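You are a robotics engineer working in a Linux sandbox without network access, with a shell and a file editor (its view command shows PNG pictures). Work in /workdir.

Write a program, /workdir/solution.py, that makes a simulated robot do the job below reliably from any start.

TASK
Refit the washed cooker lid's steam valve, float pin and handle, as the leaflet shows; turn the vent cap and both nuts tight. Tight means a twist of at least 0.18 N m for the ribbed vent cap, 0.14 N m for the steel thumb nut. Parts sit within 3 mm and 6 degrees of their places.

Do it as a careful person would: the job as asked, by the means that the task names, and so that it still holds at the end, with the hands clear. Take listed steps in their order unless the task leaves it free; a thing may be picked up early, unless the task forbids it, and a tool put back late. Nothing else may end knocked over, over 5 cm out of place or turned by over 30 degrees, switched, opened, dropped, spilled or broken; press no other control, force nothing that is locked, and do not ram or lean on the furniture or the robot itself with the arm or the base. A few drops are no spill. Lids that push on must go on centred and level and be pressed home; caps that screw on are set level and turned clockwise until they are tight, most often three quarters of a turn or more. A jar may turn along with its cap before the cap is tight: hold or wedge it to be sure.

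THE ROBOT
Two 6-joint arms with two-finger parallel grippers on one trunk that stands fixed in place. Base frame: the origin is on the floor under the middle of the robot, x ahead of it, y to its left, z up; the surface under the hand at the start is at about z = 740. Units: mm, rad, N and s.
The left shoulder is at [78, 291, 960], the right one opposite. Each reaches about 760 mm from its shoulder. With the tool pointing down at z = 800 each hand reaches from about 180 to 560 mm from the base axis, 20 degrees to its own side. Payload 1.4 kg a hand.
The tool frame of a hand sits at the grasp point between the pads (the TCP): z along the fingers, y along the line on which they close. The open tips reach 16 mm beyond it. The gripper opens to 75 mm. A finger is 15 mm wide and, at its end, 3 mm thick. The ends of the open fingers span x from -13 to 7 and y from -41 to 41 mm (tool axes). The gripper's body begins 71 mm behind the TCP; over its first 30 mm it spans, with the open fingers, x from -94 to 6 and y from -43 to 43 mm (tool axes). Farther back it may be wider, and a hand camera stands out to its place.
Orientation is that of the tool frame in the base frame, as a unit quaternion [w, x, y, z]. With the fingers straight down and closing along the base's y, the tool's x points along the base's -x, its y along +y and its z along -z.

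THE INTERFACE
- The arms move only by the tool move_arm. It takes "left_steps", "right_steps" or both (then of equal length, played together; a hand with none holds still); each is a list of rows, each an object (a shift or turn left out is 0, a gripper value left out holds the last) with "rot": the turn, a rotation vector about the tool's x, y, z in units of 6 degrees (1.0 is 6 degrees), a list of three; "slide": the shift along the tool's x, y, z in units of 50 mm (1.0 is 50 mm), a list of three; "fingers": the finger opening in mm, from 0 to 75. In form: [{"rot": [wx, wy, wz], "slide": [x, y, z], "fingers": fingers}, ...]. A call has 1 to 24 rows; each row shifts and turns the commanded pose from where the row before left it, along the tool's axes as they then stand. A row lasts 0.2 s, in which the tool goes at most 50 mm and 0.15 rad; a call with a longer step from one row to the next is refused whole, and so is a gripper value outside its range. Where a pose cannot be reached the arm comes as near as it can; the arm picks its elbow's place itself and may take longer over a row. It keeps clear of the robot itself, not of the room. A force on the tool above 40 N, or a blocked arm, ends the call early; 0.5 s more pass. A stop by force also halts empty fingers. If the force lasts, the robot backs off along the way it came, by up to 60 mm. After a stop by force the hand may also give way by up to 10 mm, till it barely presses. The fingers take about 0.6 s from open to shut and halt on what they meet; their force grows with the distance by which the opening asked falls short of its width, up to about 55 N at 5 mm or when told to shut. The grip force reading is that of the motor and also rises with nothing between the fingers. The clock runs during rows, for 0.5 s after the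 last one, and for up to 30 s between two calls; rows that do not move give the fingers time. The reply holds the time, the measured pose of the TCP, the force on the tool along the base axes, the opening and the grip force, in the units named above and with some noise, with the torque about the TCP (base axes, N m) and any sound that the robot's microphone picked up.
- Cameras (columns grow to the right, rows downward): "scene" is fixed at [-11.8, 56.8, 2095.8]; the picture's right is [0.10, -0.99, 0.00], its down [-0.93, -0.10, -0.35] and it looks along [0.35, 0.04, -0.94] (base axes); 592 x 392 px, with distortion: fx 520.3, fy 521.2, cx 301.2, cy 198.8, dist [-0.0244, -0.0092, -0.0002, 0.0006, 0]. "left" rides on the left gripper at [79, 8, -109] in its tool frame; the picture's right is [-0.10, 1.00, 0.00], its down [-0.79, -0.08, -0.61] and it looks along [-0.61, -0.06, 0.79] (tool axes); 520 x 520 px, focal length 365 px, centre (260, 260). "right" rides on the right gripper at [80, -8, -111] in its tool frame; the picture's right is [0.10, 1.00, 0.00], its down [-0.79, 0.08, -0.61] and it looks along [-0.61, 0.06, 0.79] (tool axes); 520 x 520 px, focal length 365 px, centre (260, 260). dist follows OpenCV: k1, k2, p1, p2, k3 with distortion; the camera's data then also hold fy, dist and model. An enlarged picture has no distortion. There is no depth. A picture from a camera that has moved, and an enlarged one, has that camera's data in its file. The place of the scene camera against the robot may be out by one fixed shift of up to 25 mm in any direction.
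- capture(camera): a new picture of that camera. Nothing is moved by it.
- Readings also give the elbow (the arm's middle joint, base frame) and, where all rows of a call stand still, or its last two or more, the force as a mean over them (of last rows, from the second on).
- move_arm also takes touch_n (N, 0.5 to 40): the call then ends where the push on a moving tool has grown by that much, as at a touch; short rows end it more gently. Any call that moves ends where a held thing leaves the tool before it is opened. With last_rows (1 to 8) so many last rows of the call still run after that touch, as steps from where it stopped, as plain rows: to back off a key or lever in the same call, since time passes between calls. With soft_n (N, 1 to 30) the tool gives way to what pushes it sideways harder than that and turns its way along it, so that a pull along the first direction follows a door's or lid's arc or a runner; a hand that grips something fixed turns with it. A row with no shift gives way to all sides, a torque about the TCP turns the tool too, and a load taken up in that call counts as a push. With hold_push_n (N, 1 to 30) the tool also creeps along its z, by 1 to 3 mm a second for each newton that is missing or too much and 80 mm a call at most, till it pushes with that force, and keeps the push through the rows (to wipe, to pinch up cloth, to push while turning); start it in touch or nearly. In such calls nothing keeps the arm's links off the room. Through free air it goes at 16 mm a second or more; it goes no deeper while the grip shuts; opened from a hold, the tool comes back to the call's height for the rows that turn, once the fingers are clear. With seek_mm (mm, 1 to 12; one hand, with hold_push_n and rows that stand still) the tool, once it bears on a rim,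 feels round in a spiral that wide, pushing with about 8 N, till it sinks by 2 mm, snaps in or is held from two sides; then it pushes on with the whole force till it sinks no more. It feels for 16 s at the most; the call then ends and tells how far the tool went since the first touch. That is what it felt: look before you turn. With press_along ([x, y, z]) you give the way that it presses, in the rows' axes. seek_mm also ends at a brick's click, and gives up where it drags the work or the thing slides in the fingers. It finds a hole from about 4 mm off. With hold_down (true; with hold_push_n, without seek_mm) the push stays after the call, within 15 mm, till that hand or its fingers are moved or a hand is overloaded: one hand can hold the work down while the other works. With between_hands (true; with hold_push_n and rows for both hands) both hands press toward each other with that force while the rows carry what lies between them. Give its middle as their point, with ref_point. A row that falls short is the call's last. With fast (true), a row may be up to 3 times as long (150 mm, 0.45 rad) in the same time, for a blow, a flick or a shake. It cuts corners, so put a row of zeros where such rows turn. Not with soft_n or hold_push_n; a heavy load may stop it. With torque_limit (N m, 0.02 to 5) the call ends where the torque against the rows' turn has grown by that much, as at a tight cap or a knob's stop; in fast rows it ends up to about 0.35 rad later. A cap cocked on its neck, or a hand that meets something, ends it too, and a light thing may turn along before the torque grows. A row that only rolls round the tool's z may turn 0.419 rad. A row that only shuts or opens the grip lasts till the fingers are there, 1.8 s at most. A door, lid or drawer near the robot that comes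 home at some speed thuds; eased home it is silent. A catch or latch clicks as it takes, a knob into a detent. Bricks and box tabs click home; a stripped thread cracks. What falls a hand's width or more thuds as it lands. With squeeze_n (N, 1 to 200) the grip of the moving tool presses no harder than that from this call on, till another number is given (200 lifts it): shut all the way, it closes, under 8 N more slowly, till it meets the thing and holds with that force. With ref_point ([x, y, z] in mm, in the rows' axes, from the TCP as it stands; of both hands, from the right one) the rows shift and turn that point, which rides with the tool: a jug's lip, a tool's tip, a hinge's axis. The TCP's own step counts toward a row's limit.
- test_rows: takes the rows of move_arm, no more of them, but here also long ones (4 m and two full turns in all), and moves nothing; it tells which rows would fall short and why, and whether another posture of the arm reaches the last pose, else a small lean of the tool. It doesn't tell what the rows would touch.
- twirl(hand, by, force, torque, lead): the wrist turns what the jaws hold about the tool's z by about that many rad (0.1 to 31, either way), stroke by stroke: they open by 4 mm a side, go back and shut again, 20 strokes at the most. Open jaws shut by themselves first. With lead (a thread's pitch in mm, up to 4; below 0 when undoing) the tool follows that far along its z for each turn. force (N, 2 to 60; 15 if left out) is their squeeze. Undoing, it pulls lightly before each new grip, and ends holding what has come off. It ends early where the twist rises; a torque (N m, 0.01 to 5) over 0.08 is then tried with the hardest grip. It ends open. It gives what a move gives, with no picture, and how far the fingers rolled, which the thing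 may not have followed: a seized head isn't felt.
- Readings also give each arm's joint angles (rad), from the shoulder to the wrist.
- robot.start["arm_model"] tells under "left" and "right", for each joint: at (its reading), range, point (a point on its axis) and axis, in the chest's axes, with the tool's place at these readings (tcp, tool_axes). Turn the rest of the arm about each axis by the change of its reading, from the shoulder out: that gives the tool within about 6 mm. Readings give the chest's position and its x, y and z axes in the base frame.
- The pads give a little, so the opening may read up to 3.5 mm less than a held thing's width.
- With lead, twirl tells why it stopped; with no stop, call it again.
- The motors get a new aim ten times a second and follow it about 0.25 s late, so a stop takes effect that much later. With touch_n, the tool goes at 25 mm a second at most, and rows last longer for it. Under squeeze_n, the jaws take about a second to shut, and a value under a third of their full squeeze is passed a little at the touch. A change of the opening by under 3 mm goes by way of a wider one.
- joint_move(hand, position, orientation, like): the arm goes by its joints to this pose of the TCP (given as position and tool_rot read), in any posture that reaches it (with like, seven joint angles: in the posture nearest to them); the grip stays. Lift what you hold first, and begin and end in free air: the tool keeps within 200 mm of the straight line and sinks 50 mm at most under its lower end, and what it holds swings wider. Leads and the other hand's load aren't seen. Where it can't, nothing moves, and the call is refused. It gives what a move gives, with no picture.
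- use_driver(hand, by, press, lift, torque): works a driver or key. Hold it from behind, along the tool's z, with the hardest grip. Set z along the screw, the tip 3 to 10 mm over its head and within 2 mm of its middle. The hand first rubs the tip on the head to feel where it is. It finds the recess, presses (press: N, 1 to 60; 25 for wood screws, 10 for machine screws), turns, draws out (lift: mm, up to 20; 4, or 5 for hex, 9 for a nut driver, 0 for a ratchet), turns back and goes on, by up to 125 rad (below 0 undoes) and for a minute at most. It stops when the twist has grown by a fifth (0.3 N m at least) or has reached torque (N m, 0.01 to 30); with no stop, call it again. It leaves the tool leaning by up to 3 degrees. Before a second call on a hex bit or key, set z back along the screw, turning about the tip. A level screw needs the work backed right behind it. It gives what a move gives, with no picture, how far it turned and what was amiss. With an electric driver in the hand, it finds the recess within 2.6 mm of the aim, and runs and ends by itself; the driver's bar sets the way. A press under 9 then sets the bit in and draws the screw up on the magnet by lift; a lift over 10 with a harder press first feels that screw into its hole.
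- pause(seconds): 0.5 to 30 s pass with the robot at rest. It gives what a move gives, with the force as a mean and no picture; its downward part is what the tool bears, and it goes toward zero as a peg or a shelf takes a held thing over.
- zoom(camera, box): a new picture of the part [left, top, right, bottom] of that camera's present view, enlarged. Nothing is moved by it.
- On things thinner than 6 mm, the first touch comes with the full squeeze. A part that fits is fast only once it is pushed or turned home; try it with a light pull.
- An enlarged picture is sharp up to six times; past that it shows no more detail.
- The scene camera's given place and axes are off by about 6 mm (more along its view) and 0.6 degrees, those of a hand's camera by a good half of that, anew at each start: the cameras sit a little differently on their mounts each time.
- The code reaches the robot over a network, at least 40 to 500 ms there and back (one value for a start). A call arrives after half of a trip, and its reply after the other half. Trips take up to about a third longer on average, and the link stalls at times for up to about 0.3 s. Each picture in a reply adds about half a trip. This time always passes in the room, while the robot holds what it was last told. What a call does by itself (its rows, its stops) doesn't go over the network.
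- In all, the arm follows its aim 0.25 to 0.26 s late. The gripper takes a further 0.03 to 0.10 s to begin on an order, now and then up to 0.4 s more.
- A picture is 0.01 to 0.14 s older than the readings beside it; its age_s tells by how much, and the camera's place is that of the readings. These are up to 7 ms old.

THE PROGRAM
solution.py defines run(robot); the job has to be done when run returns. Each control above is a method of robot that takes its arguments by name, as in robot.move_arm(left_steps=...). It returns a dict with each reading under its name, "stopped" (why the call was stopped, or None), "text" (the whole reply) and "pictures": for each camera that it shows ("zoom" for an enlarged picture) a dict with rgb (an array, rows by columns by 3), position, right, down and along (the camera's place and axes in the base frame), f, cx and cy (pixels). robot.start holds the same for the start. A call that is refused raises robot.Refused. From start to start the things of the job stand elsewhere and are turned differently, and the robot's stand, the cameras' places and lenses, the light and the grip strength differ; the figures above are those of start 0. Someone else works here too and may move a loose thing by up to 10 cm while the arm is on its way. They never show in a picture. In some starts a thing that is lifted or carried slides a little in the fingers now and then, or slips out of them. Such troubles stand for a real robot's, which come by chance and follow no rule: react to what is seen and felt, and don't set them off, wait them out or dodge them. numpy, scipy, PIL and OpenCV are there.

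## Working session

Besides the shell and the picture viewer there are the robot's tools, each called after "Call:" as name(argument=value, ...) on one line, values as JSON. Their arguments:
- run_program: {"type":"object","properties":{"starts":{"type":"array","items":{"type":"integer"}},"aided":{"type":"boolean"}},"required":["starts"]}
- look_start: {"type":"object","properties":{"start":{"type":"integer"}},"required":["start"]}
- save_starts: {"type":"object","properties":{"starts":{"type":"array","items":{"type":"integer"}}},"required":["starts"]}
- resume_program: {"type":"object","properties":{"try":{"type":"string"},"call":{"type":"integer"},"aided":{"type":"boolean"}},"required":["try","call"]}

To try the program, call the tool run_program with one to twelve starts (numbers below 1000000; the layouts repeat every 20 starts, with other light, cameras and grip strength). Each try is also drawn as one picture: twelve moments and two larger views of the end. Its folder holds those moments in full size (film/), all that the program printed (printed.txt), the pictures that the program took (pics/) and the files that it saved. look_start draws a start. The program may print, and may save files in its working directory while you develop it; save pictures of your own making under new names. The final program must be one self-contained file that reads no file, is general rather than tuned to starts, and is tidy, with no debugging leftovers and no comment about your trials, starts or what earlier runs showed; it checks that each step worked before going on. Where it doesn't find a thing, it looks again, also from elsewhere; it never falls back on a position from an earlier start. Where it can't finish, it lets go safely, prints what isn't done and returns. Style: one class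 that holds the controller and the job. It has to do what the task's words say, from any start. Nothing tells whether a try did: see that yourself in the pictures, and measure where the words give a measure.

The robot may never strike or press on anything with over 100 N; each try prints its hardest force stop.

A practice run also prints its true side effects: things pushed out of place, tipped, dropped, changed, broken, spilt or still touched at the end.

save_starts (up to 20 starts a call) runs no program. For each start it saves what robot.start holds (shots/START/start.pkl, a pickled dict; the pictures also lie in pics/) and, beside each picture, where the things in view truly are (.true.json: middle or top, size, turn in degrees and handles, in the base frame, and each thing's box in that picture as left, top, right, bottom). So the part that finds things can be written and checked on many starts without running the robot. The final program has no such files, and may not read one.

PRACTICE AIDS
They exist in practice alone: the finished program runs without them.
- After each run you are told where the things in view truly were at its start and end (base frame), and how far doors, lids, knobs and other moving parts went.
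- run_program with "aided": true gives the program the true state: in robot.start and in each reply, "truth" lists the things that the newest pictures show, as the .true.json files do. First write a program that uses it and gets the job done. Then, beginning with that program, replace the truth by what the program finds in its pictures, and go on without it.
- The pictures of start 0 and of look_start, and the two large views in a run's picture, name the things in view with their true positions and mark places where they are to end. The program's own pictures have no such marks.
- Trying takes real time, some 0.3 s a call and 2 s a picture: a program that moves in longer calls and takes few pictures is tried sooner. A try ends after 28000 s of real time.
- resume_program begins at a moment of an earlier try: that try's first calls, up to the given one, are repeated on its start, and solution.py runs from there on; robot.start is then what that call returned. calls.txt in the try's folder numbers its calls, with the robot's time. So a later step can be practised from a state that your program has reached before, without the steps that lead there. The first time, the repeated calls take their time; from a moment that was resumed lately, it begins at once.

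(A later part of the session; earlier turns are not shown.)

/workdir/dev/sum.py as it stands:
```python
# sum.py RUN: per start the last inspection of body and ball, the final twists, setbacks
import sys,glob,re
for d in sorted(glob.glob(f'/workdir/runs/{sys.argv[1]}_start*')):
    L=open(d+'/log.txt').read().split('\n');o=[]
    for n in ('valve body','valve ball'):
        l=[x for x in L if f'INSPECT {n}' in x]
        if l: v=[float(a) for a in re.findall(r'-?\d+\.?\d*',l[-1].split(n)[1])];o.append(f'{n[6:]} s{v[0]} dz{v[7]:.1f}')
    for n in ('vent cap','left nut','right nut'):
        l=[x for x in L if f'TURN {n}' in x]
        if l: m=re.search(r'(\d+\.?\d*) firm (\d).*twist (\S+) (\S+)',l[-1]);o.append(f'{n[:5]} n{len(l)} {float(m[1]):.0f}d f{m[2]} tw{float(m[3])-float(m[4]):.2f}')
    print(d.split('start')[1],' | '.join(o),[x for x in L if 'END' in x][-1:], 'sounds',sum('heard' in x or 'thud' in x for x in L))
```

Call:
run_program(starts=[111,131,115,108,100,107,110,112,114,116,119,103])

```text
start 111: the program ran to its end; ended at 1422 s after 903 calls; force stops 0; side effects: none; picture: runs/039_start111/film.png
truly, at the start (base frame, mm): orange sealing ring middle [297.0, 216.0, 744.0], turned -27.0 degrees; steam valve body middle [522.0, 175.0, 766.0], turned 143.0 degrees; red float pin middle [361.0, 83.0, 751.0], turned -56.0 degrees; bow handle middle [356.0, -219.0, 750.0], turned -104.0 degrees; ribbed vent cap middle [468.0, 277.0, 771.0], turned -50.0 degrees; steel thumb nut middle [539.0, -329.0, 747.0], turned -150.0 degrees; steel thumb nut middle [350.0, -22.0, 747.0], turned 23.0 degrees; spare cooker lid middle [515.0, -33.0, 776.0], turned -90.0 degrees; grey work board middle [560.0, 97.0, 755.0], turned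 -90.0 degrees
truly, at the end (base frame, mm): orange sealing ring middle [555.0, 0.0, 782.0], turned -118.0 degrees; red float pin middle [554.0, -89.0, 790.0], turned -66.0 degrees; bow handle middle [476.0, -33.0, 798.0], turned -91.0 degrees; ribbed vent cap middle [556.0, 1.0, 805.0], turned -82.0 degrees; steel thumb nut middle [474.0, -104.0, 792.0], turned -154.0 degrees; steel thumb nut middle [476.0, 40.0, 792.0], turned -5.0 degrees
The vent cap stands firm against 0.60 N m
The left nut stands firm against 0.30 N m
The right nut stands firm against 0.35 N m
Done: the sealing ring, 0.6 mm and 0.3 degrees off
Done: the valve body, 0.4 mm and 0.1 degrees off
Done: the valve ball, 1.9 mm and 0.0 degrees off
Done: the vent cap, 0.3 mm and 0.4 degrees off
Done: the float pin, 0.3 mm and 1.2 degrees off
Done: the handle, 0.8 mm and 0.5 degrees off
Done: the left nut, 0.2 mm and 0.3 degrees off
Done: the right nut, 0.2 mm and 0.8 degrees off

start 131: the program ran to its end; ended at 1669 s after 1099 calls; force stops 0; side effects: none; picture: runs/039_start131/film.png
truly, at the start (base frame, mm): orange sealing ring middle [297.0, 216.0, 744.0], turned -27.0 degrees; steam valve body middle [522.0, 175.0, 766.0], turned 143.0 degrees; red float pin middle [361.0, 83.0, 751.0], turned -56.0 degrees; bow handle middle [356.0, -219.0, 750.0], turned -104.0 degrees; ribbed vent cap middle [468.0, 277.0, 771.0], turned -50.0 degrees; steel thumb nut middle [539.0, -329.0, 747.0], turned -150.0 degrees; steel thumb nut middle [350.0, -22.0, 747.0], turned 23.0 degrees; spare cooker lid middle [515.0, -33.0, 776.0], turned -90.0 degrees; grey work board middle [560.0, 97.0, 755.0], turned -90.0 degrees
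truly, at the end (base frame, mm): orange sealing ring middle [556.0, 2.0, 782.0], turned -118.0 degrees; red float pin middle [554.0, -89.0, 790.0], turned -88.0 degrees; bow handle middle [475.0, -32.0, 798.0], turned -91.0 degrees; ribbed vent cap middle [556.0, 1.0, 805.0], turned -97.0 degrees; steel thumb nut middle [474.0, -104.0, 792.0], turned -148.0 degrees; steel thumb nut middle [476.0, 40.0, 792.0], turned -18.0 degrees
The vent cap stands firm against 0.97 N m
The left nut stands firm against 0.35 N m
The right nut stands firm against 0.30 N m
Done: the sealing ring, 0.7 mm and 0.1 degrees off
Done: the valve body, 0.9 mm and 0.3 degrees off
Done: the valve ball, 1.4 mm and 0.0 degrees off
Done: the vent cap, 0.4 mm and 0.3 degrees off
Done: the float pin, 0.8 mm and 1.0 degrees off
Done: the handle, 0.9 mm and 0.2 degrees off
Done: the left nut, 0.2 mm and 0.5 degrees off
Done: the right nut, 0.1 mm and 0.1 degrees off

start 115: the program ran to its end; ended at 1856 s after 953 calls; force stops 0; side effects: none; picture: runs/039_start115/film.png
truly, at the start (base frame, mm): orange sealing ring middle [506.0, 143.0, 756.0], turned -81.0 degrees; steam valve body middle [583.0, 279.0, 766.0], turned -25.0 degrees; steel valve ball middle [388.0, 223.0, 748.0], turned 32.0 degrees; red float pin middle [396.0, 356.0, 748.0], turned 86.0 degrees; bow handle middle [373.0, -136.0, 760.0], turned -105.0 degrees; ribbed vent cap middle [502.0, 474.0, 771.0], turned -95.0 degrees; steel thumb nut middle [373.0, 19.0, 747.0], turned -1.0 degrees; steel thumb nut middle [555.0, -263.0, 759.0], turned 82.0 degrees; spare cooker lid middle [515.0, -33.0, 776.0], turned -90.0 degrees; grey work board middle [560.0, 97.0, 755.0], turned -90.0 degrees
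truly, at the end (base frame, mm): orange sealing ring middle [556.0, 0.0, 782.0], turned -95.0 degrees; red float pin middle [554.0, -89.0, 790.0], turned 4.0 degrees; bow handle middle [475.0, -32.0, 798.0], turned -91.0 degrees; ribbed vent cap middle [556.0, 1.0, 805.0], turned -169.0 degrees; steel thumb nut middle [476.0, 40.0, 792.0], turned -9.0 degrees; steel thumb nut middle [474.0, -104.0, 792.0], turned 84.0 degrees; power strip switch middle [395.0, -798.0, 781.0], turned to 12.0 degrees (shut -12.0, open 12.0)
truly, parts that move: power strip switch turns from -12 (shut) to 12 (open) degrees: 12 at the start, 12 to 12 on the way, 12 at the end
Setback: the vent cap is not where it was
The vent cap stands firm against 0.80 N m
The left nut stands firm against 0.21 N m
The right nut stands firm against 0.22 N m
Done: the sealing ring, 0.4 mm and 0.2 degrees off
Done: the valve body, 0.3 mm and 0.0 degrees off
Done: the valve ball, 0.9 mm and 0.0 degrees off
Done: the vent cap, 0.2 mm and 0.0 degrees off
Done: the float pin, 1.1 mm and 0.7 degrees off
Done: the handle, 0.7 mm and 0.1 degrees off
Done: the left nut, 0.2 mm and 0.6 degrees off
Done: the right nut, 0.8 mm and 0.1 degrees off

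start 108: the program ran to its end; ended at 2078 s after 1409 calls; force stops 0; side effects: none; picture: runs/039_start108/film.png
truly, at the start (base frame, mm): orange sealing ring middle [465.0, 284.0, 744.0], turned -73.0 degrees; steam valve body middle [501.0, 117.0, 754.0], turned 126.0 degrees; steel valve ball middle [496.0, 215.0, 748.0], turned 9.0 degrees; red float pin middle [755.0, 159.0, 763.0], turned 128.0 degrees; bow handle middle [519.0, -323.0, 760.0], turned 131.0 degrees; ribbed vent cap middle [576.0, 197.0, 771.0], turned -159.0 degrees; steel thumb nut middle [544.0, -200.0, 747.0], turned 134.0 degrees; steel thumb nut middle [712.0, -345.0, 747.0], turned 51.0 degrees; rice cooker plug middle [378.0, -848.0, 778.0], turned -90.0 degrees
truly, at the end (base frame, mm): orange sealing ring middle [707.0, -48.0, 782.0], turned -151.0 degrees; red float pin middle [704.0, -139.0, 790.0], turned 73.0 degrees; bow handle middle [625.0, -82.0, 798.0], turned -92.0 degrees; ribbed vent cap middle [706.0, -49.0, 805.0], turned 174.0 degrees; steel thumb nut middle [627.0, -10.0, 792.0], turned 77.0 degrees; steel thumb nut middle [624.0, -154.0, 792.0], turned 15.0 degrees
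Setback: the right arm could not be calibrated
The vent cap stands firm against 0.47 N m
Setback: the float pin sits badly in the fingers
The left nut stands firm against 0.38 N m
The right nut stands firm against 0.22 N m
Done: the sealing ring, 0.7 mm and 0.1 degrees off
Done: the valve body, 0.3 mm and 0.1 degrees off
Done: the valve ball, 1.0 mm and 0.0 degrees off
Done: the vent cap, 0.2 mm and 0.3 degrees off
Done: the float pin, 0.3 mm and 0.4 degrees off
Done: the handle, 0.1 mm and 0.5 degrees off
Done: the left nut, 0.8 mm and 0.5 degrees off
Done: the right nut, 0.2 mm and 0.6 degrees off

start 100: the program ran to its end; ended at 2077 s after 1246 calls; force stops 0; side effects: none; picture: runs/039_start100/film.png
truly, at the start (base frame, mm): orange sealing ring middle [334.0, 97.0, 744.0], turned -85.0 degrees; steam valve body middle [637.0, 426.0, 766.0], turned -74.0 degrees; steel valve ball middle [426.0, 461.0, 748.0], turned 12.0 degrees; red float pin middle [405.0, 407.0, 748.0], turned 89.0 degrees; bow handle middle [472.0, -286.0, 760.0], turned -148.0 degrees; ribbed vent cap middle [676.0, 314.0, 771.0], turned -179.0 degrees; steel thumb nut middle [534.0, -176.0, 759.0], turned -73.0 degrees; steel thumb nut middle [397.0, 31.0, 747.0], turned 97.0 degrees; spare cooker lid middle [565.0, 17.0, 776.0], turned -90.0 degrees; grey work board middle [610.0, 147.0, 755.0], turned -90.0 degrees
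truly, at the end (base frame, mm): orange sealing ring middle [605.0, 51.0, 782.0], turned -162.0 degrees; red float pin middle [604.0, -38.0, 790.0], turned 107.0 degrees; bow handle middle [525.0, 19.0, 798.0], turned -91.0 degrees; ribbed vent cap middle [606.0, 51.0, 805.0], turned 132.0 degrees; steel thumb nut middle [524.0, -54.0, 792.0], turned -91.0 degrees; steel thumb nut middle [526.0, 90.0, 792.0], turned 88.0 degrees; rice cooker plug middle [278.0, -748.0, 778.0], turned -90.0 degrees
truly, parts that move: power strip switch turns from -12 (shut) to 12 (open) degrees: 12 at the start, 12 to 12 on the way, 12 at the end
Setback: the sealing ring is not where it was
The vent cap stands firm against 0.92 N m
Setback: the left hand falls short of its goal
The left nut stands firm against 0.30 N m
The right nut stands firm against 0.25 N m
Done: the sealing ring, 0.3 mm and 0.3 degrees off
Done: the valve body, 0.5 mm and 0.1 degrees off
Done: the valve ball, 1.3 mm and 0.0 degrees off
Done: the vent cap, 0.6 mm and 0.3 degrees off
Done: the float pin, 0.4 mm and 1.2 degrees off
Done: the handle, 0.9 mm and 0.2 degrees off
Done: the left nut, 0.3 mm and 0.3 degrees off
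Done: the right nut, 1.1 mm and 0.3 degrees off

start 107: the program ran to its end; ended at 1538 s after 875 calls; force stops 0; side effects: none; picture: runs/039_start107/film.png
truly, at the start (base frame, mm): orange sealing ring middle [497.0, 163.0, 756.0], turned 95.0 degrees; steam valve body middle [564.0, 276.0, 766.0], turned 103.0 degrees; steel valve ball middle [487.0, 60.0, 760.0], turned -38.0 degrees; red float pin middle [425.0, 253.0, 763.0], turned 5.0 degrees; bow handle middle [375.0, -257.0, 768.0], turned -14.0 degrees; ribbed vent cap middle [369.0, 215.0, 759.0], turned 10.0 degrees; steel thumb nut middle [347.0, -40.0, 747.0], turned -115.0 degrees; steel thumb nut middle [357.0, -108.0, 747.0], turned 101.0 degrees; spare cooker lid middle [515.0, -83.0, 776.0], turned -90.0 degrees; grey work board middle [560.0, 47.0, 755.0], turned -90.0 degrees
truly, at the end (base frame, mm): orange sealing ring middle [557.0, -49.0, 782.0], turned 64.0 degrees; red float pin middle [553.0, -139.0, 790.0], turned 4.0 degrees; bow handle middle [476.0, -83.0, 798.0], turned 89.0 degrees; ribbed vent cap middle [556.0, -49.0, 805.0], turned 8.0 degrees; steel thumb nut middle [476.0, -10.0, 792.0], turned -161.0 degrees; steel thumb nut middle [474.0, -154.0, 792.0], turned 57.0 degrees
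Setback: the valve body is not where it was
The vent cap stands firm against 0.73 N m
The left nut stands firm against 0.35 N m
The right nut stands firm against 0.32 N m
Done: the sealing ring, 1.0 mm and 0.3 degrees off
Done: the valve body, 0.5 mm and 0.1 degrees off
Done: the valve ball, 1.4 mm and 0.0 degrees off
Done: the vent cap, 0.1 mm and 0.4 degrees off
Done: the float pin, 0.2 mm and 0.9 degrees off
Done: the handle, 0.7 mm and 0.4 degrees off
Done: the left nut, 0.4 mm and 0.3 degrees off
Done: the right nut, 0.5 mm and 1.5 degrees off

start 110: the program ran to its end; ended at 1331 s after 862 calls; force stops 0; side effects: none; picture: runs/039_start110/film.png
truly, at the start (base frame, mm): orange sealing ring middle [324.0, 128.0, 744.0], turned -93.0 degrees; steam valve body middle [348.0, 218.0, 754.0], turned -7.0 degrees; steel valve ball middle [612.0, 392.0, 760.0], turned 60.0 degrees; red float pin middle [473.0, 543.0, 763.0], turned 16.0 degrees; bow handle middle [545.0, -99.0, 772.0], turned -157.0 degrees; ribbed vent cap middle [615.0, 249.0, 771.0], turned 104.0 degrees; steel thumb nut middle [478.0, -240.0, 747.0], turned -121.0 degrees; steel thumb nut middle [361.0, -105.0, 747.0], turned -71.0 degrees; spare cooker lid middle [515.0, 67.0, 776.0], turned -90.0 degrees; grey work board middle [560.0, 197.0, 755.0], turned -90.0 degrees
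truly, at the end (base frame, mm): orange sealing ring middle [556.0, 101.0, 782.0], turned -79.0 degrees; red float pin middle [554.0, 11.0, 790.0], turned -44.0 degrees; bow handle middle [475.0, 68.0, 798.0], turned -91.0 degrees; ribbed vent cap middle [556.0, 101.0, 805.0], turned 76.0 degrees; steel thumb nut middle [474.0, -4.0, 792.0], turned -120.0 degrees; steel thumb nut middle [476.0, 140.0, 792.0], turned -66.0 degrees; power strip switch middle [395.0, -698.0, 781.0], turned to 12.0 degrees (shut -12.0, open 12.0); rice cooker cord middle [97.0, -755.0, 769.0]; grey work board middle [560.0, 197.0, 755.0], turned -90.0 degrees
truly, parts that move: power strip switch turns from -12 (shut) to 12 (open) degrees: 12 at the start, 12 to 12 on the way, 12 at the end
The vent cap stands firm against 0.62 N m
The left nut stands firm against 0.18 N m
The right nut stands firm against 0.30 N m
Done: the sealing ring, 0.7 mm and 0.2 degrees off
Done: the valve body, 0.8 mm and 0.2 degrees off
Done: the valve ball, 1.9 mm and 0.0 degrees off
Done: the vent cap, 0.5 mm and 0.3 degrees off
Done: the float pin, 0.1 mm and 0.9 degrees off
Done: the handle, 1.4 mm and 0.2 degrees off
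Done: the left nut, 0.3 mm and 1.2 degrees off
Done: the right nut, 1.1 mm and 0.1 degrees off

start 112: the program ran to its end; ended at 1441 s after 817 calls; force stops 0; side effects: none; picture: runs/039_start112/film.png
truly, at the start (base frame, mm): orange sealing ring middle [427.0, 528.0, 753.0], turned 128.0 degrees; steam valve body middle [357.0, 196.0, 754.0], turned -40.0 degrees; steel valve ball middle [501.0, 291.0, 760.0], turned -8.0 degrees; red float pin middle [596.0, 239.0, 763.0], turned -140.0 degrees; bow handle middle [555.0, -213.0, 769.0], turned -74.0 degrees; ribbed vent cap middle [602.0, 325.0, 771.0], turned 119.0 degrees; steel thumb nut middle [365.0, 91.0, 747.0], turned 55.0 degrees; steel thumb nut middle [348.0, -11.0, 747.0], turned -108.0 degrees; spare cooker lid middle [515.0, 17.0, 776.0], turned -90.0 degrees; grey work board middle [560.0, 147.0, 755.0], turned -90.0 degrees
truly, at the end (base frame, mm): orange sealing ring middle [556.0, 51.0, 782.0], turned 17.0 degrees; red float pin middle [554.0, -39.0, 790.0], turned -169.0 degrees; bow handle middle [475.0, 19.0, 798.0], turned 89.0 degrees; ribbed vent cap middle [556.0, 51.0, 805.0], turned 73.0 degrees; steel thumb nut middle [476.0, 90.0, 792.0], turned 38.0 degrees; steel thumb nut middle [474.0, -54.0, 792.0], turned -151.0 degrees; power strip switch middle [395.0, -748.0, 781.0], turned to 12.0 degrees (shut -12.0, open 12.0)
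truly, parts that move: power strip switch turns from -12 (shut) to 12 (open) degrees: 12 at the start, 12 to 12 on the way, 12 at the end
The vent cap stands firm against 0.90 N m
The left nut stands firm against 0.43 N m
The right nut stands firm against 0.30 N m
Done: the sealing ring, 0.2 mm and 0.1 degrees off
Done: the valve body, 0.3 mm and 0.1 degrees off
Done: the valve ball, 0.8 mm and 0.0 degrees off
Done: the vent cap, 0.2 mm and 0.2 degrees off
Done: the float pin, 0.9 mm and 0.7 degrees off
Done: the handle, 0.8 mm and 0.2 degrees off
Done: the left nut, 0.6 mm and 0.2 degrees off
Done: the right nut, 0.8 mm and 0.2 degrees off

start 114: the program ran to its end; ended at 1505 s after 898 calls; force stops 0; side effects: none; picture: runs/039_start114/film.png
truly, at the start (base frame, mm): orange sealing ring middle [306.0, -130.0, 744.0], turned 20.0 degrees; steam valve body middle [578.0, 197.0, 766.0], turned 39.0 degrees; steel valve ball middle [374.0, 359.0, 748.0], turned 66.0 degrees; red float pin middle [475.0, 100.0, 763.0], turned -24.0 degrees; bow handle middle [510.0, -248.0, 772.0], turned 0.0 degrees; ribbed vent cap middle [602.0, 117.0, 771.0], turned 107.0 degrees; steel thumb nut middle [568.0, -291.0, 759.0], turned 54.0 degrees; steel thumb nut middle [567.0, -343.0, 750.0], turned 26.0 degrees
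truly, at the end (base frame, mm): orange sealing ring middle [556.0, -48.0, 782.0], turned -25.0 degrees; red float pin middle [554.0, -139.0, 790.0], turned -55.0 degrees; bow handle middle [475.0, -82.0, 798.0], turned 89.0 degrees; ribbed vent cap middle [556.0, -49.0, 805.0], turned 74.0 degrees; steel thumb nut middle [476.0, -10.0, 792.0], turned 67.0 degrees; steel thumb nut middle [474.0, -154.0, 792.0], turned -22.0 degrees
The vent cap stands firm against 0.97 N m
The left nut stands firm against 0.32 N m
The right nut stands firm against 0.37 N m
Done: the sealing ring, 0.4 mm and 0.1 degrees off
Done: the valve body, 0.6 mm and 0.1 degrees off
Done: the valve ball, 0.5 mm and 0.0 degrees off
Done: the vent cap, 0.2 mm and 0.4 degrees off
Done: the float pin, 0.7 mm and 1.8 degrees off
Done: the handle, 0.5 mm and 0.2 degrees off
Done: the left nut, 0.6 mm and 0.5 degrees off
Done: the right nut, 0.5 mm and 1.3 degrees off

start 116: the program ran to its end; ended at 1693 s after 1078 calls; force stops 0; side effects: none; picture: runs/039_start116/film.png
truly, at the start (base frame, mm): orange sealing ring middle [463.0, 114.0, 756.0], turned -115.0 degrees; steam valve body middle [397.0, 326.0, 754.0], turned 173.0 degrees; steel valve ball middle [527.0, 238.0, 760.0], turned 74.0 degrees; red float pin middle [549.0, 299.0, 763.0], turned -169.0 degrees; bow handle middle [432.0, -155.0, 760.0], turned -84.0 degrees; ribbed vent cap middle [405.0, 232.0, 759.0], turned 105.0 degrees; steel thumb nut middle [676.0, -148.0, 759.0], turned -164.0 degrees; steel thumb nut middle [438.0, -4.0, 750.0], turned -84.0 degrees; spare cooker lid middle [565.0, -83.0, 776.0], turned -90.0 degrees; grey work board middle [610.0, 47.0, 755.0], turned -90.0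 degrees
truly, at the end (base frame, mm): orange sealing ring middle [606.0, -48.0, 782.0], turned -86.0 degrees; red float pin middle [606.0, -139.0, 790.0], turned 115.0 degrees; bow handle middle [526.0, -84.0, 798.0], turned -90.0 degrees; ribbed vent cap middle [606.0, -49.0, 805.0], turned 122.0 degrees; steel thumb nut middle [526.0, -156.0, 792.0], turned 167.0 degrees; steel thumb nut middle [526.0, -12.0, 792.0], turned 103.0 degrees
The vent cap stands firm against 0.71 N m
Setback: the handle is not where it was
Setback: the left hand falls short of its goal
The left nut stands firm against 0.25 N m
Setback: the right nut is not where it was
Setback: the right hand was stopped: stopped in row 6 (right hand): the held thing left the tool; the commanded pose is now the measured one
The right nut stands firm against 0.29 N m
Done: the sealing ring, 0.5 mm and 0.0 degrees off
Done: the valve body, 0.3 mm and 0.0 degrees off
Done: the valve ball, 0.8 mm and 0.0 degrees off
Done: the vent cap, 0.1 mm and 0.4 degrees off
Done: the float pin, 0.4 mm and 0.2 degrees off
Done: the handle, 0.6 mm and 0.1 degrees off
Done: the left nut, 0.2 mm and 0.4 degrees off
Done: the right nut, 0.1 mm and 0.4 degrees off

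start 119: the program ran to its end; ended at 1922 s after 1088 calls; force stops 0; side effects: none; picture: runs/039_start119/film.png
truly, at the start (base frame, mm): orange sealing ring middle [348.0, 38.0, 744.0], turned 104.0 degrees; steam valve body middle [468.0, 412.0, 766.0], turned -174.0 degrees; steel valve ball middle [550.0, 392.0, 760.0], turned -25.0 degrees; red float pin middle [571.0, 182.0, 763.0], turned -71.0 degrees; bow handle middle [487.0, 77.0, 772.0], turned -162.0 degrees; ribbed vent cap middle [597.0, 282.0, 771.0], turned 169.0 degrees; steel thumb nut middle [355.0, -227.0, 747.0], turned 82.0 degrees; steel thumb nut middle [499.0, -367.0, 747.0], turned -70.0 degrees; spare cooker lid middle [515.0, -83.0, 776.0], turned -90.0 degrees; grey work board middle [560.0, 47.0, 755.0], turned -90.0 degrees
truly, at the end (base frame, mm): orange sealing ring middle [556.0, -48.0, 782.0], turned 88.0 degrees; red float pin middle [554.0, -139.0, 790.0], turned -102.0 degrees; bow handle middle [475.0, -83.0, 798.0], turned -91.0 degrees; ribbed vent cap middle [556.0, -49.0, 805.0], turned 123.0 degrees; steel thumb nut middle [474.0, -154.0, 792.0], turned 161.0 degrees
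The vent cap stands firm against 0.90 N m
The left nut stands firm against 0.20 N m
The right nut stands firm against 0.30 N m
Done: the sealing ring, 0.9 mm and 0.0 degrees off
Done: the valve body, 0.6 mm and 0.1 degrees off
Done: the valve ball, 1.5 mm and 0.0 degrees off
Done: the vent cap, 0.3 mm and 0.5 degrees off
Done: the float pin, 0.2 mm and 0.6 degrees off
Done: the handle, 0.4 mm and 0.2 degrees off
Done: the left nut, 0.4 mm and 0.6 degrees off
Done: the right nut, 1.0 mm and 0.2 degrees off

start 103: the program ran to its end; ended at 1497 s after 870 calls; force stops 0; side effects: none; picture: runs/039_start103/film.png
truly, at the start (base frame, mm): orange sealing ring middle [497.0, 178.0, 756.0], turned -36.0 degrees; steam valve body middle [467.0, 330.0, 766.0], turned -42.0 degrees; steel valve ball middle [535.0, 487.0, 760.0], turned -17.0 degrees; red float pin middle [352.0, 140.0, 751.0], turned 28.0 degrees; bow handle middle [378.0, -133.0, 769.0], turned 171.0 degrees; ribbed vent cap middle [629.0, 362.0, 771.0], turned -178.0 degrees; steel thumb nut middle [593.0, -202.0, 759.0], turned -8.0 degrees; steel thumb nut middle [400.0, -193.0, 750.0], turned -118.0 degrees; spare cooker lid middle [515.0, 17.0, 776.0], turned -90.0 degrees; grey work board middle [560.0, 147.0, 755.0], turned -90.0 degrees
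truly, at the end (base frame, mm): orange sealing ring middle [556.0, 51.0, 782.0], turned -23.0 degrees; red float pin middle [553.0, -39.0, 790.0], turned -3.0 degrees; bow handle middle [474.0, 18.0, 798.0], turned -91.0 degrees; ribbed vent cap middle [556.0, 51.0, 805.0], turned 136.0 degrees; steel thumb nut middle [474.0, -54.0, 792.0], turned -28.0 degrees; steel thumb nut middle [476.0, 90.0, 792.0], turned 3.0 degrees; power strip switch middle [395.0, -748.0, 781.0], turned to 12.0 degrees (shut -12.0, open 12.0)
truly, parts that move: power strip switch turns from -12 (shut) to 12 (open) degrees: 12 at the start, 12 to 12 on the way, 12 at the end
The vent cap stands firm against 0.85 N m
Setback: the handle sits badly in the fingers
Setback: the left nut is not where it was
The left nut stands firm against 0.36 N m
The right nut stands firm against 0.37 N m
Done: the sealing ring, 0.6 mm and 0.3 degrees off
Done: the valve body, 0.6 mm and 0.1 degrees off
Done: the valve ball, 1.3 mm and 0.0 degrees off
Done: the vent cap, 0.3 mm and 0.3 degrees off
Done: the float pin, 0.6 mm and 1.7 degrees off
Done: the handle, 0.4 mm and 0.3 degrees off
Done: the left nut, 0.5 mm and 0.2 degrees off
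Done: the right nut, 0.2 mm and 0.3 degrees off
```

```bash
cd /workdir; cp core.py dev/core_039.py; python3 dev/sum.py 039 | cut -c1-200; for n in 110 115 119; do echo == $n; grep -E "TURN (left|right) nut|STROKE" runs/039_start$n/log.txt | grep -v "firm 0 False" | cut -c1-170; done
```

```text
100 body s0.77 dz0.4 | ball s0.76 dz1.2 | vent  n10 818d f3 tw0.92 | left  n13 2250d f3 tw0.30 | right n51 3210d f5 tw0.25 ['[1246 3559s] END [] cpu 191'] sounds 0
103 body s0.76 dz0.6 | ball s0.85 dz1.3 | vent  n9 788d f3 tw0.85 | left  n15 2318d f3 tw0.36 | right n13 2250d f3 tw0.37 ['[870 2730s] END [] cpu 188'] sounds 0
107 body s0.77 dz0.5 | ball s0.73 dz1.4 | vent  n9 788d f3 tw0.73 | left  n17 2272d f4 tw0.35 | right n13 2250d f3 tw0.32 ['[875 2684s] END [] cpu 154'] sounds 0
108 body s0.7 dz-0.1 | ball s0.68 dz1.0 | vent  n17 810d f3 tw0.47 | left  n40 2632d f3 tw0.38 | right n30 2400d f5 tw0.22 ['[1409 3904s] END [] cpu 216'] sounds 0
110 body s0.73 dz0.8 | ball s0.87 dz1.9 | vent  n8 788d f3 tw0.62 | left  n15 2295d f5 tw0.18 | right n14 2242d f3 tw0.30 ['[862 2333s] END [] cpu 124'] sounds 0
111 body s0.76 dz0.3 | ball s0.75 dz1.9 | vent  n9 788d f3 tw0.60 | left  n13 2242d f3 tw0.30 | right n14 2280d f4 tw0.35 ['[903 2546s] END [] cpu 193'] sounds 0
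112 body s0.78 dz-0.3 | ball s0.79 dz0.5 | vent  n9 788d f3 tw0.90 | left  n13 2250d f3 tw0.43 | right n13 2250d f3 tw0.30 ['[817 2405s] END [] cpu 119'] sounds 0
114 body s0.78 dz-0.6 | ball s0.8 dz0.4 | vent  n9 795d f3 tw0.97 | left  n13 2250d f3 tw0.32 | right n13 2258d f3 tw0.37 ['[898 2617s] END [] cpu 189'] sounds 0
115 body s0.76 dz-0.2 | ball s0.77 dz0.9 | vent  n9 788d f3 tw0.80 | left  n15 2295d f5 tw0.21 | right n20 2452d f5 tw0.22 ['[953 3045s] END [] cpu 210'] sounds 0
116 body s0.72 dz0.2 | ball s0.67 dz0.8 | vent  n10 795d f3 tw0.71 | left  n24 1050d f5 tw0.25 | right n13 2250d f3 tw0.29 ['[1078 3104s] END [] cpu 222'] sounds 0
119 body s0.78 dz0.6 | ball s0.76 dz1.5 | vent  n9 795d f3 tw0.90 | left  n32 2738d f5 tw0.20 | right n13 2250d f3 tw0.30 ['[1088 3231s] END [] cpu 187'] sounds 0
131 body s0.78 dz0.8 | ball s0.82 dz1.2 | vent  n9 795d f3 tw0.97 | left  n38 2985d f3 tw0.35 | right n13 2250d f3 tw0.30 ['[1099 2967s] END [] cpu 187'] sounds 0
== 110
[282 706s] STROKE left 135.0 tilt 35 [12.91  0.   21.3 ]
[517 1273s] STROKE left 217.5 tilt 15 [ 5.72  0.   22.64]
[626 1677s] TURN left nut 2175.0 firm 1 True twist -0.07 0.05 [-1.07  0.04  0.93] [0.8, 1.1, 0.2]
[633 1694s] TURN left nut 2205.0 firm 2 False twist 0.24 0.05 [-1.74 -0.94  0.78] [-0.2, 0.3, -0.4]
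[641 1710s] TURN left nut 2235.0 firm 3 False twist 0.25 0.05 [-0.63  1.15  0.76] [-0.9, 0.6, -0.7]
[648 1725s] TURN left nut 2265.0 firm 4 False twist 0.23 0.05 [-0.04  0.86  0.83] [-2.1, 0.6, 0.2]
[655 1740s] TURN left nut 2295.0 firm 5 False twist 0.23 0.05 [-0.06  0.64  1.14] [-1.4, 0.3, 1.3]
[709 1834s] STROKE right 202.5 tilt 15 [ 5.72  0.   22.64]
[835 2282s] TURN right nut 2182.5 firm 1 True twist -0.08 -0.01 [ 1.22 -1.95  1.76] [-0.5, -1.9, -1.0]
[844 2300s] TURN right nut 2212.5 firm 2 False twist 0.2 -0.01 [-1.49 -1.28  1.87] [-1.6, -2.1, -0.7]
[851 2313s] TURN right nut 2242.5 firm 3 False twist 0.29 -0.01 [-1.62 -1.11  1.83] [0.4, -0.2, 0.5]
== 115
[320 983s] STROKE left 120.0 tilt 50 [17.92  0.   16.71]
[583 1781s] STROKE left 217.5 tilt 15 [ 3.72  0.   21.14]
[694 2223s] TURN left nut 2175.0 firm 1 True twist -0.06 0.02 [-0.41  0.46  2.06] [1.7, -2.0, -0.4]
[701 2241s] TURN left nut 2205.0 firm 2 False twist 0.25 0.02 [-1.02  0.95  0.89] [0.2, -1.2, 0.5]
[709 2264s] TURN left nut 2235.0 firm 3 False twist 0.24 0.02 [0.06 1.42 0.96] [-1.8, -0.8, 0.4]
[716 2284s] TURN left nut 2265.0 firm 4 False twist 0.23 0.02 [-0.22  1.09  1.1 ] [-2.4, 0.8, -0.7]
[723 2300s] TURN left nut 2295.0 firm 5 False twist 0.23 0.02 [0.41 1.76 0.92] [-1.7, 0.5, 0.0]
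[774 2412s] STROKE right 210.0 tilt 15 [ 3.72  0.   21.14]
[878 2838s] TURN right nut 2182.5 firm 1 True twist -0.07 -0.01 [ 0.69 -2.88  2.02] [1.4, 0.6, 1.6]
[886 2860s] TURN right nut 2212.5 firm 2 False twist 0.2 -0.01 [-1.62  0.61  1.72] [-1.7, -1.7, 0.1]
[893 2879s] TURN right nut 2242.5 firm 3 False twist 0.19 -0.01 [-2.61 -0.45  1.46] [0.3, -0.8, -0.2]
[900 2901s] TURN right nut 2272.5 firm 4 False twist 0.21 -0.01 [-3.   -0.29  1.6 ] [0.3, -1.1, 0.1]
[914 2941s] TURN right nut 2332.5 firm 1 True twist -0.09 -0.01 [-1.66 -0.76  1.36] [-2.3, -0.5, -0.2]
[921 2963s] TURN right nut 2362.5 firm 2 False twist 0.2 -0.01 [-1.24 -1.41  1.42] [-1.3, -0.6, 1.2]
[928 2982s] TURN right nut 2392.5 firm 3 False twist 0.23 -0.01 [-2.25 -1.42  1.7 ] [-1.4, -1.2, 0.0]
[935 3002s] TURN right nut 2422.5 firm 4 False twist 0.22 -0.01 [-2.87 -0.48  1.5 ] [-0.8, -1.0, 0.6]
[942 3022s] TURN right nut 2452.5 firm 5 False twist 0.21 -0.01 [-2.52 -0.83  1.86] [-1.3, -0.6, -0.2]
== 119
[320 943s] STROKE right 127.5 tilt 40 [14.71  0.   19.92]
[562 1636s] STROKE right 165.0 tilt 10 [ 1.82  0.   18.34]
[700 2106s] TURN left nut 2197.5 firm 1 True twist -0.09 0.02 [ 2.24 -2.4   1.99] [-0.4, 0.2, 0.1]
[707 2124s] TURN left nut 2227.5 firm 2 False twist 0.24 0.02 [-0.52 -0.9   1.85] [-0.5, -1.2, -0.3]
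[714 2142s] TURN left nut 2257.5 firm 3 False twist 0.2 0.02 [ 0.28 -0.16  1.85] [-0.4, -0.6, 0.5]
[721 2160s] TURN left nut 2287.5 firm 4 False twist 0.22 0.02 [0.32 0.   1.81] [1.4, -0.1, -0.1]
[739 2199s] TURN left nut 2347.5 firm 1 True twist -0.06 0.02 [ 2.59 -1.8   1.42] [0.8, 1.1, 0.2]
[757 2240s] TURN left nut 2407.5 firm 1 True twist -0.08 0.02 [ 1.99 -1.85  1.62] [1.1, 0.7, -0.9]
[765 2258s] TURN left nut 2437.5 firm 2 False twist 0.2 0.02 [-0.6  -0.74  1.63] [0.6, 0.0, 0.1]
[781 2292s] TURN left nut 2497.5 firm 1 True twist -0.09 0.02 [ 0.49 -2.03  0.17] [3.1, 2.8, 0.8]
[796 2327s] TURN left nut 2557.5 firm 1 True twist -0.03 0.02 [ 1.   -1.69  0.7 ] [8.3, 4.2, -0.5]
[813 2363s] TURN left nut 2617.5 firm 1 True twist -0.07 0.02 [ 1.55 -2.61  1.16] [-1.1, -0.3, 1.1]
[821 2382s] TURN left nut 2647.5 firm 2 False twist 0.22 0.02 [-1.45 -1.56  2.17] [0.4, 0.2, 0.2]
[830 2400s] TURN left nut 2677.5 firm 3 False twist 0.21 0.02 [-1.41 -1.03  2.06] [5.3, 2.6, 0.0]
[838 2418s] TURN left nut 2707.5 firm 4 False twist 0.22 0.02 [ 0.18 -0.66  1.98] [0.0, -0.2, 1.8]
[847 2435s] TURN left nut 2737.5 firm 5 False twist 0.22 0.02 [-0.09  0.21  1.79] [0.8, 0.6, -0.6]
[948 2721s] STROKE right 210.0 tilt 15 [ 3.72  0.   21.14]
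[1060 3173s] TURN right nut 2190.0 firm 1 True twist -0.05 0.02 [ 0.36 -2.4   2.19] [1.2, 0.9, 0.8]
[1068 3193s] TURN right nut 2220.0 firm 2 False twist 0.26 0.02 [-2.12  0.5   1.77] [-1.5, -2.4, -0.5]
[1077 3212s] TURN right nut 2250.0 firm 3 False twist 0.32 0.02 [-2.85  0.33  1.85] [-0.3, -0.6, 0.0]
```

View /workdir/runs/039_start119/film.png

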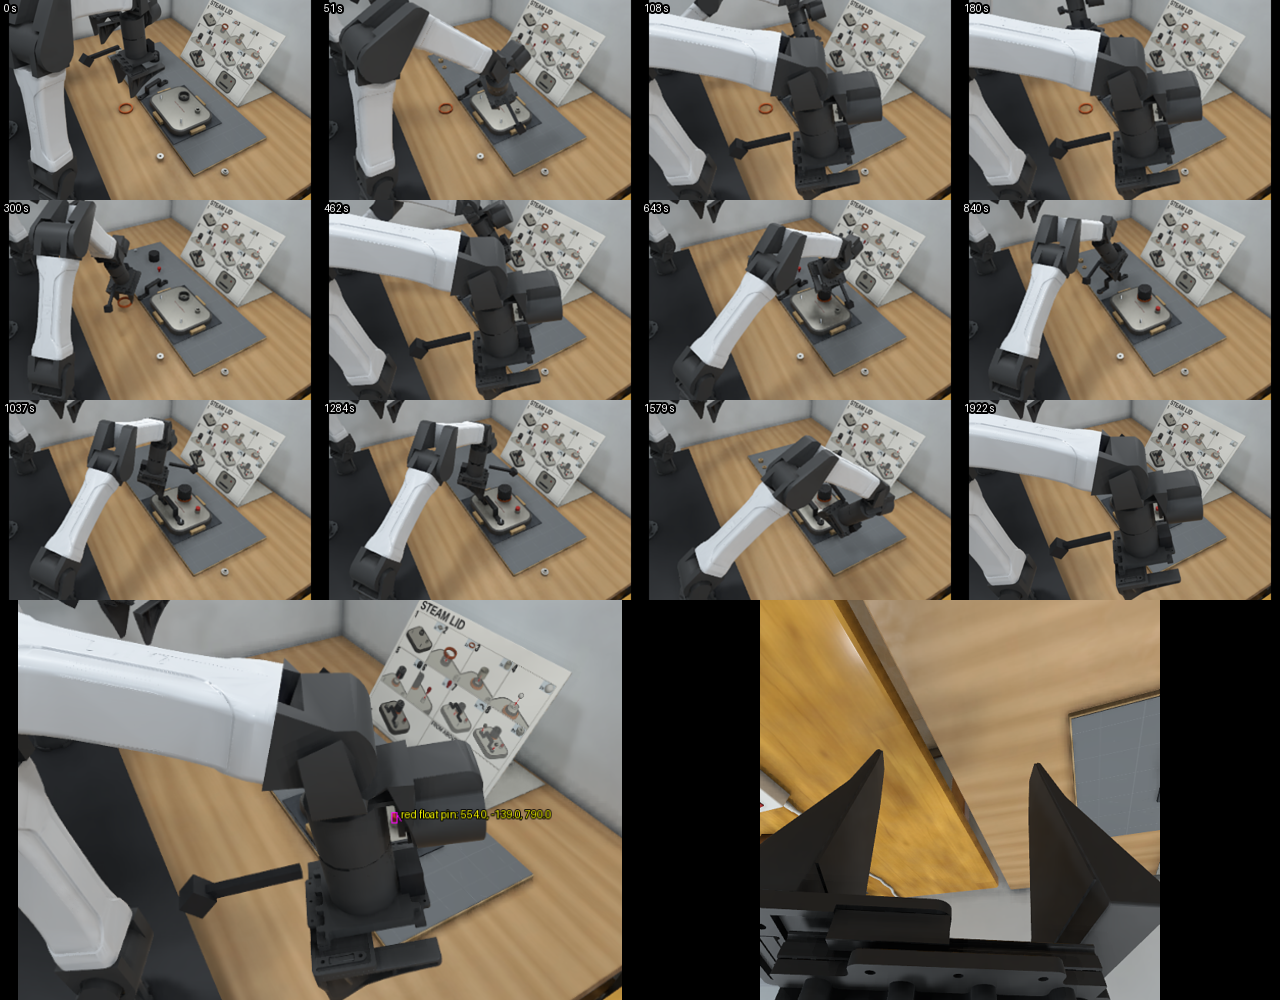

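```bash
cd /workdir; grep -E "INSPECT (left|right) nut" runs/039_start119/log.txt | cut -c1-150; echo; grep -E "TURN right nut|STROKE|SETBACK" runs/039_start100/log.txt | cut -c1-150 | tail -52; echo; grep -E "TURN left nut|STROKE" runs/039_start131/log.txt | cut -c1-150 | tail -30; grep -h clamp runs/039_start{100,131,119,110,115,108,112,114}/log.txt | awk '{print int($5)}' | uniq -c | head -60 | tr '\n' ';'
```

```text
[561 1632s] INSPECT left nut 0.59 187 [ 0.22 -0.13 -0.   -0.32  0.25  6.42] -0.2
[855 2447s] INSPECT left nut 0.54 184 [ 0.3  -0.48 -0.   -0.19  0.12  0.39] -1.2
[947 2719s] INSPECT right nut 0.55 189 [-0.52  0.28 -0.   -0.4   0.53  7.15] -2.0
[1085 3225s] INSPECT right nut 0.57 186 [-0.2  -0.01 -0.   -0.52 -0.17  0.83] -2.0

[818 2374s] STROKE right 135.0 tilt 20 [ 6.59  0.   22.37]
[832 2403s] TURN right nut 67.5 firm 0 False twist 0.09 0.03 [-2.78 -0.06  7.23] [5.4, 4.3, 0.2]
[841 2431s] TURN right nut 202.5 firm 0 False twist 0.0 0.03 [-1.35 -0.4   7.46] [0.9, 0.8, 0.1]
[850 2460s] TURN right nut 337.5 firm 0 False twist 0.07 0.03 [-0.9  -1.73  7.17] [-3.3, -2.1, -0.6]
[857 2486s] TURN right nut 472.5 firm 0 False twist 0.04 0.03 [-0.62 -2.    6.75] [1.8, 1.4, -0.3]
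[866 2513s] TURN right nut 607.5 firm 0 False twist 0.03 0.03 [-0.04 -2.48  6.44] [-3.0, -1.3, -0.3]
[873 2539s] TURN right nut 742.5 firm 0 False twist 0.03 0.03 [ 0.57 -2.56  6.03] [-1.5, -0.8, 1.0]
[882 2567s] TURN right nut 877.5 firm 0 False twist 0.03 0.03 [ 0.47 -2.23  5.56] [-1.5, -1.3, 0.0]
[889 2594s] TURN right nut 1012.5 firm 0 False twist 0.01 0.03 [-0.19 -2.08  4.71] [-1.2, -0.4, -0.2]
[896 2623s] TURN right nut 1147.5 firm 0 False twist 0.02 0.03 [ 0.36 -2.05  4.38] [-1.8, 0.0, 0.1]
[905 2656s] TURN right nut 1282.5 firm 0 False twist 0.05 0.03 [-0.12 -2.5   4.57] [-3.0, -0.9, 0.2]
[914 2686s] TURN right nut 1417.5 firm 0 False twist 0.09 0.03 [-0.03 -1.79  3.76] [-1.4, -0.7, 0.2]
[921 2715s] TURN right nut 1552.5 firm 0 False twist 0.0 0.03 [ 0.58 -2.57  3.89] [-1.0, -0.2, 0.9]
[928 2744s] TURN right nut 1687.5 firm 0 False twist 0.03 0.03 [ 0.72 -2.4   3.14] [9.1, 5.4, 1.8]
[935 2774s] TURN right nut 1822.5 firm 0 False twist 0.1 0.03 [ 0.72 -2.42  3.3 ] [-1.4, -1.5, -0.9]
[942 2802s] TURN right nut 1957.5 firm 0 False twist 0.06 0.03 [ 0.87 -2.71  2.53] [-1.4, -1.5, 0.3]
[949 2834s] TURN right nut 2092.5 firm 0 False twist 0.01 0.03 [ 0.69 -2.62  2.21] [-2.3, -2.1, -0.1]
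[958 2870s] TURN right nut 2190.0 firm 1 True twist -0.08 0.03 [ 1.01 -2.86  1.8 ] [-3.1, -1.7, 0.3]
[967 2893s] TURN right nut 2220.0 firm 0 False twist 0.2 0.03 [-1.87 -1.47  2.06] [-2.7, -1.1, -0.1]
[975 2911s] TURN right nut 2250.0 firm 1 True twist -0.12 0.03 [-1.16 -1.41  1.75] [-5.7, -2.5, -2.1]
[983 2934s] TURN right nut 2280.0 firm 2 False twist 0.22 0.03 [-0.23 -2.1   2.17] [-0.5, -0.8, 1.1]
[993 2958s] TURN right nut 2310.0 firm 3 False twist 0.22 0.03 [-2.21 -0.46  1.95] [0.7, 0.3, 2.0]
[1000 2975s] TURN right nut 2340.0 firm 0 False twist 0.2 0.03 [-3.14 -0.3   1.84] [-2.7, -1.4, -1.4]
[1007 2993s] TURN right nut 2370.0 firm 1 True twist -0.07 0.03 [-1.49 -1.07  1.28] [-2.4, -2.1, -1.1]
[1016 3017s] TURN right nut 2400.0 firm 2 False twist 0.23 0.03 [-0.65 -1.84  2.11] [0.4, -0.9, 1.2]
[1025 3039s] TURN right nut 2430.0 firm 0 False twist 0.17 0.03 [-1.79 -0.95  1.91] [0.1, 0.2, 0.7]
[1033 3057s] TURN right nut 2460.0 firm 1 True twist -0.1 0.03 [-1.66 -1.13  1.24] [-3.2, -1.1, -1.6]
[1040 3076s] TURN right nut 2490.0 firm 0 False twist 0.15 0.03 [-0.69 -1.81  1.8 ] [-2.0, -1.1, -0.4]
[1048 3094s] TURN right nut 2520.0 firm 1 True twist -0.07 0.03 [-1.41 -1.22  1.87] [-1.8, -0.9, -0.6]
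[1056 3114s] TURN right nut 2550.0 firm 2 False twist 0.22 0.03 [-1.24 -1.64  1.93] [-2.9, -1.3, 0.7]
[1065 3134s] TURN right nut 2580.0 firm 0 False twist 0.19 0.03 [-2.22 -0.4   1.92] [0.4, -0.1, -0.9]
[1073 3151s] TURN right nut 2610.0 firm 1 True twist -0.23 0.03 [-1.44 -1.37  1.38] [-6.5, -2.8, -1.7]
[1080 3170s] TURN right nut 2640.0 firm 0 False twist 0.18 0.03 [-0.23 -2.38  1.94] [1.9, 0.5, 0.6]
[1087 3187s] TURN right nut 2670.0 firm 1 True twist -0.07 0.03 [-0.24 -1.72  2.12] [-2.6, -1.9, -0.8]
[1094 3206s] TURN right nut 2700.0 firm 0 False twist 0.18 0.03 [-1.29 -1.6   1.87] [0.7, -0.7, -0.1]
[1103 3223s] TURN right nut 2730.0 firm 1 True twist -0.09 0.03 [-1.47 -1.43  1.84] [-2.3, -1.4, -0.3]
[1111 3242s] TURN right nut 2760.0 firm 0 False twist 0.15 0.03 [-1.32 -1.17  2.35] [-0.7, -0.4, -0.5]
[1120 3263s] TURN right nut 2790.0 firm 1 True twist -0.07 0.03 [-1.29 -1.35  1.68] [-3.4, -0.6, 0.8]
[1127 3284s] TURN right nut 2820.0 firm 2 False twist 0.21 0.03 [-0.88 -1.78  2.15] [0.2, 0.1, 0.3]
[1136 3305s] TURN right nut 2850.0 firm 0 False twist 0.19 0.03 [-3.27 -0.01  1.57] [0.9, -0.4, 0.9]
[1143 3321s] TURN right nut 2880.0 firm 1 True twist -0.22 0.03 [-1.55 -0.88  1.35] [-6.9, -2.4, -2.3]
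[1152 3343s] TURN right nut 2910.0 firm 2 False twist 0.21 0.03 [-0.19 -2.27  1.91] [-0.4, -0.2, -0.1]
[1161 3363s] TURN right nut 2940.0 firm 0 False twist 0.19 0.03 [-2.69 -0.11  1.77] [2.1, -0.1, 1.5]
[1171 3383s] TURN right nut 2970.0 firm 1 True twist -0.15 0.03 [-1.36 -1.11  1.59] [-1.8, -1.0, -2.0]
[1180 3403s] TURN right nut 3000.0 firm 2 False twist 0.24 0.03 [-1.18 -1.82  1.81] [-2.7, -1.2, 1.3]
[1188 3421s] TURN right nut 3030.0 firm 3 False twist 0.21 0.03 [-2.9  -0.27  1.75] [0.2, 0.1, 1.2]
[1195 3436s] TURN right nut 3060.0 firm 0 False twist 0.2 0.03 [-3.32 -0.2   1.56] [-1.6, -1.8, -0.6]
[1204 3455s] TURN right nut 3090.0 firm 1 True twist -0.13 0.03 [-1.54 -1.16  1.48] [-3.1, -2.2, -2.0]
[1211 3475s] TURN right nut 3120.0 firm 2 False twist 0.24 0.03 [-1.54 -1.19  2.06] [-0.8, -0.1, 1.0]
[1220 3498s] TURN right nut 3150.0 firm 3 False twist 0.21 0.03 [-3.17 -0.03  1.73] [-0.3, -0.8, 0.6]
[1228 3518s] TURN right nut 3180.0 firm 4 False twist 0.24 0.03 [-3.32 -0.17  1.82] [1.7, -0.4, 1.1]
[1235 3537s] TURN right nut 3210.0 firm 5 False twist 0.28 0.03 [-2.97 -0.28  2.08] [0.4, -0.8, 1.2]

[692 1874s] TURN left nut 2062.5 firm 0 False twist 0.04 0.06 [-1.81 -0.67  2.42] [-2.9, 1.4, -0.3]
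[700 1898s] TURN left nut 2175.0 firm 1 True twist -0.03 0.06 [-2.22 -1.18  1.82] [0.7, -0.3, 0.4]
[709 1914s] TURN left nut 2205.0 firm 2 False twist 0.28 0.06 [-1.72  0.75  1.9 ] [0.2, -0.5, -0.8]
[716 1929s] TURN left nut 2235.0 firm 3 False twist 0.3 0.06 [-2.25 -0.26  1.69] [-1.3, 1.7, -0.3]
[725 1947s] TURN left nut 2265.0 firm 4 False twist 0.29 0.06 [-0.4   1.37  1.65] [0.2, -0.8, 1.1]
[732 1959s] TURN left nut 2295.0 firm 0 False twist 0.22 0.06 [-0.56  0.72  1.57] [-2.4, 1.2, 0.3]
[741 1973s] TURN left nut 2325.0 firm 1 True twist -0.07 0.06 [-0.03 -0.18  1.32] [-2.4, 0.0, -0.3]
[750 1992s] TURN left nut 2355.0 firm 0 False twist 0.23 0.06 [-0.99  0.68  1.47] [0.7, -0.2, 0.2]
[757 2006s] TURN left nut 2385.0 firm 1 True twist -0.1 0.06 [0.36 0.1  1.36] [-4.1, 2.5, -2.3]
[765 2026s] TURN left nut 2415.0 firm 2 False twist 0.26 0.06 [-2.77 -0.96  0.86] [-1.9, 0.7, -0.7]
[774 2043s] TURN left nut 2445.0 firm 3 False twist 0.27 0.06 [0.08 1.61 1.41] [-1.0, -2.0, -0.9]
[781 2056s] TURN left nut 2475.0 firm 4 False twist 0.25 0.06 [-0.36  1.31  1.57] [-1.1, 0.5, -0.5]
[790 2071s] TURN left nut 2505.0 firm 0 False twist 0.22 0.06 [-0.14  1.66  1.56] [-1.0, 0.2, 1.1]
[797 2086s] TURN left nut 2535.0 firm 1 True twist -0.21 0.06 [0.65 1.32 1.4 ] [-5.3, 3.2, -2.3]
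[805 2106s] TURN left nut 2565.0 firm 2 False twist 0.25 0.06 [-2.3  -0.42  0.81] [-1.8, 0.0, 0.2]
[812 2122s] TURN left nut 2595.0 firm 0 False twist 0.2 0.06 [-0.19  1.2   1.51] [1.1, -0.8, 1.3]
[819 2137s] TURN left nut 2625.0 firm 1 True twist -0.04 0.06 [0.97 0.69 1.42] [-2.3, 1.0, -1.2]
[826 2152s] TURN left nut 2655.0 firm 0 False twist 0.22 0.06 [-0.33  1.83  1.38] [-2.5, -0.2, 1.2]
[833 2167s] TURN left nut 2685.0 firm 1 True twist -0.14 0.06 [0.76 0.96 1.29] [-4.0, 1.6, -2.3]
[841 2191s] TURN left nut 2715.0 firm 2 False twist 0.26 0.06 [-3.85 -1.68  0.95] [-1.0, 0.8, 1.2]
[849 2215s] TURN left nut 2745.0 firm 0 False twist 0.23 0.06 [-0.11  1.84  1.9 ] [-1.8, 0.3, 0.0]
[858 2232s] TURN left nut 2775.0 firm 1 True twist -0.07 0.06 [ 0.14 -0.1   1.41] [-4.1, 2.4, 0.5]
[866 2250s] TURN left nut 2805.0 firm 2 False twist 0.28 0.06 [-1.61  0.19  1.57] [-2.3, 1.1, 0.1]
[875 2267s] TURN left nut 2835.0 firm 3 False twist 0.28 0.06 [-0.69  1.3   1.83] [-0.8, 0.2, 1.2]
[884 2288s] TURN left nut 2865.0 firm 4 False twist 0.34 0.06 [-0.66  1.5   1.78] [-1.6, 0.5, -2.0]
[891 2303s] TURN left nut 2895.0 firm 0 False twist 0.21 0.06 [-0.92  0.97  1.91] [4.4, -3.5, -1.2]
[899 2319s] TURN left nut 2925.0 firm 1 True twist -0.05 0.06 [0.64 0.19 1.62] [-2.8, 2.1, -1.2]
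[906 2334s] TURN left nut 2955.0 firm 2 False twist 0.36 0.06 [-3.15 -0.16  1.48] [-0.1, -0.3, 0.4]
[914 2349s] TURN left nut 2985.0 firm 3 False twist 0.41 0.06 [-0.4   2.    1.78] [0.1, -0.8, 0.3]
[965 2444s] STROKE right 217.5 tilt 15 [ 3.72  0.   21.14]
      6 54;      2 55;      2 54;      1 55;      1 54;      1 55;      2 54;      1 55;      2 54;      1 55;      7 54;      5 55;      4 54;      1 55;      3 54;      2 55;      1 54;      1 55;      1 54;      2 55;      1 54;      1 55;      3 54;      2 55;      1 54;      5 55;      1 54;      4 55;      4 54;      1 55;      4 54;     12 55;      1 56;      1 55;      1 56;      4 55;      1 56;      5 55;      1 56;      1 55;      2 56;      1 55;      3 56;      2 55;      2 56;      2 55;      2 56;      1 55;      2 56;      1 55;      1 56;      2 55;      1 56;      2 55;      1 56;      2 55;      6 56;      1 55;      3 56;      1 55;
```

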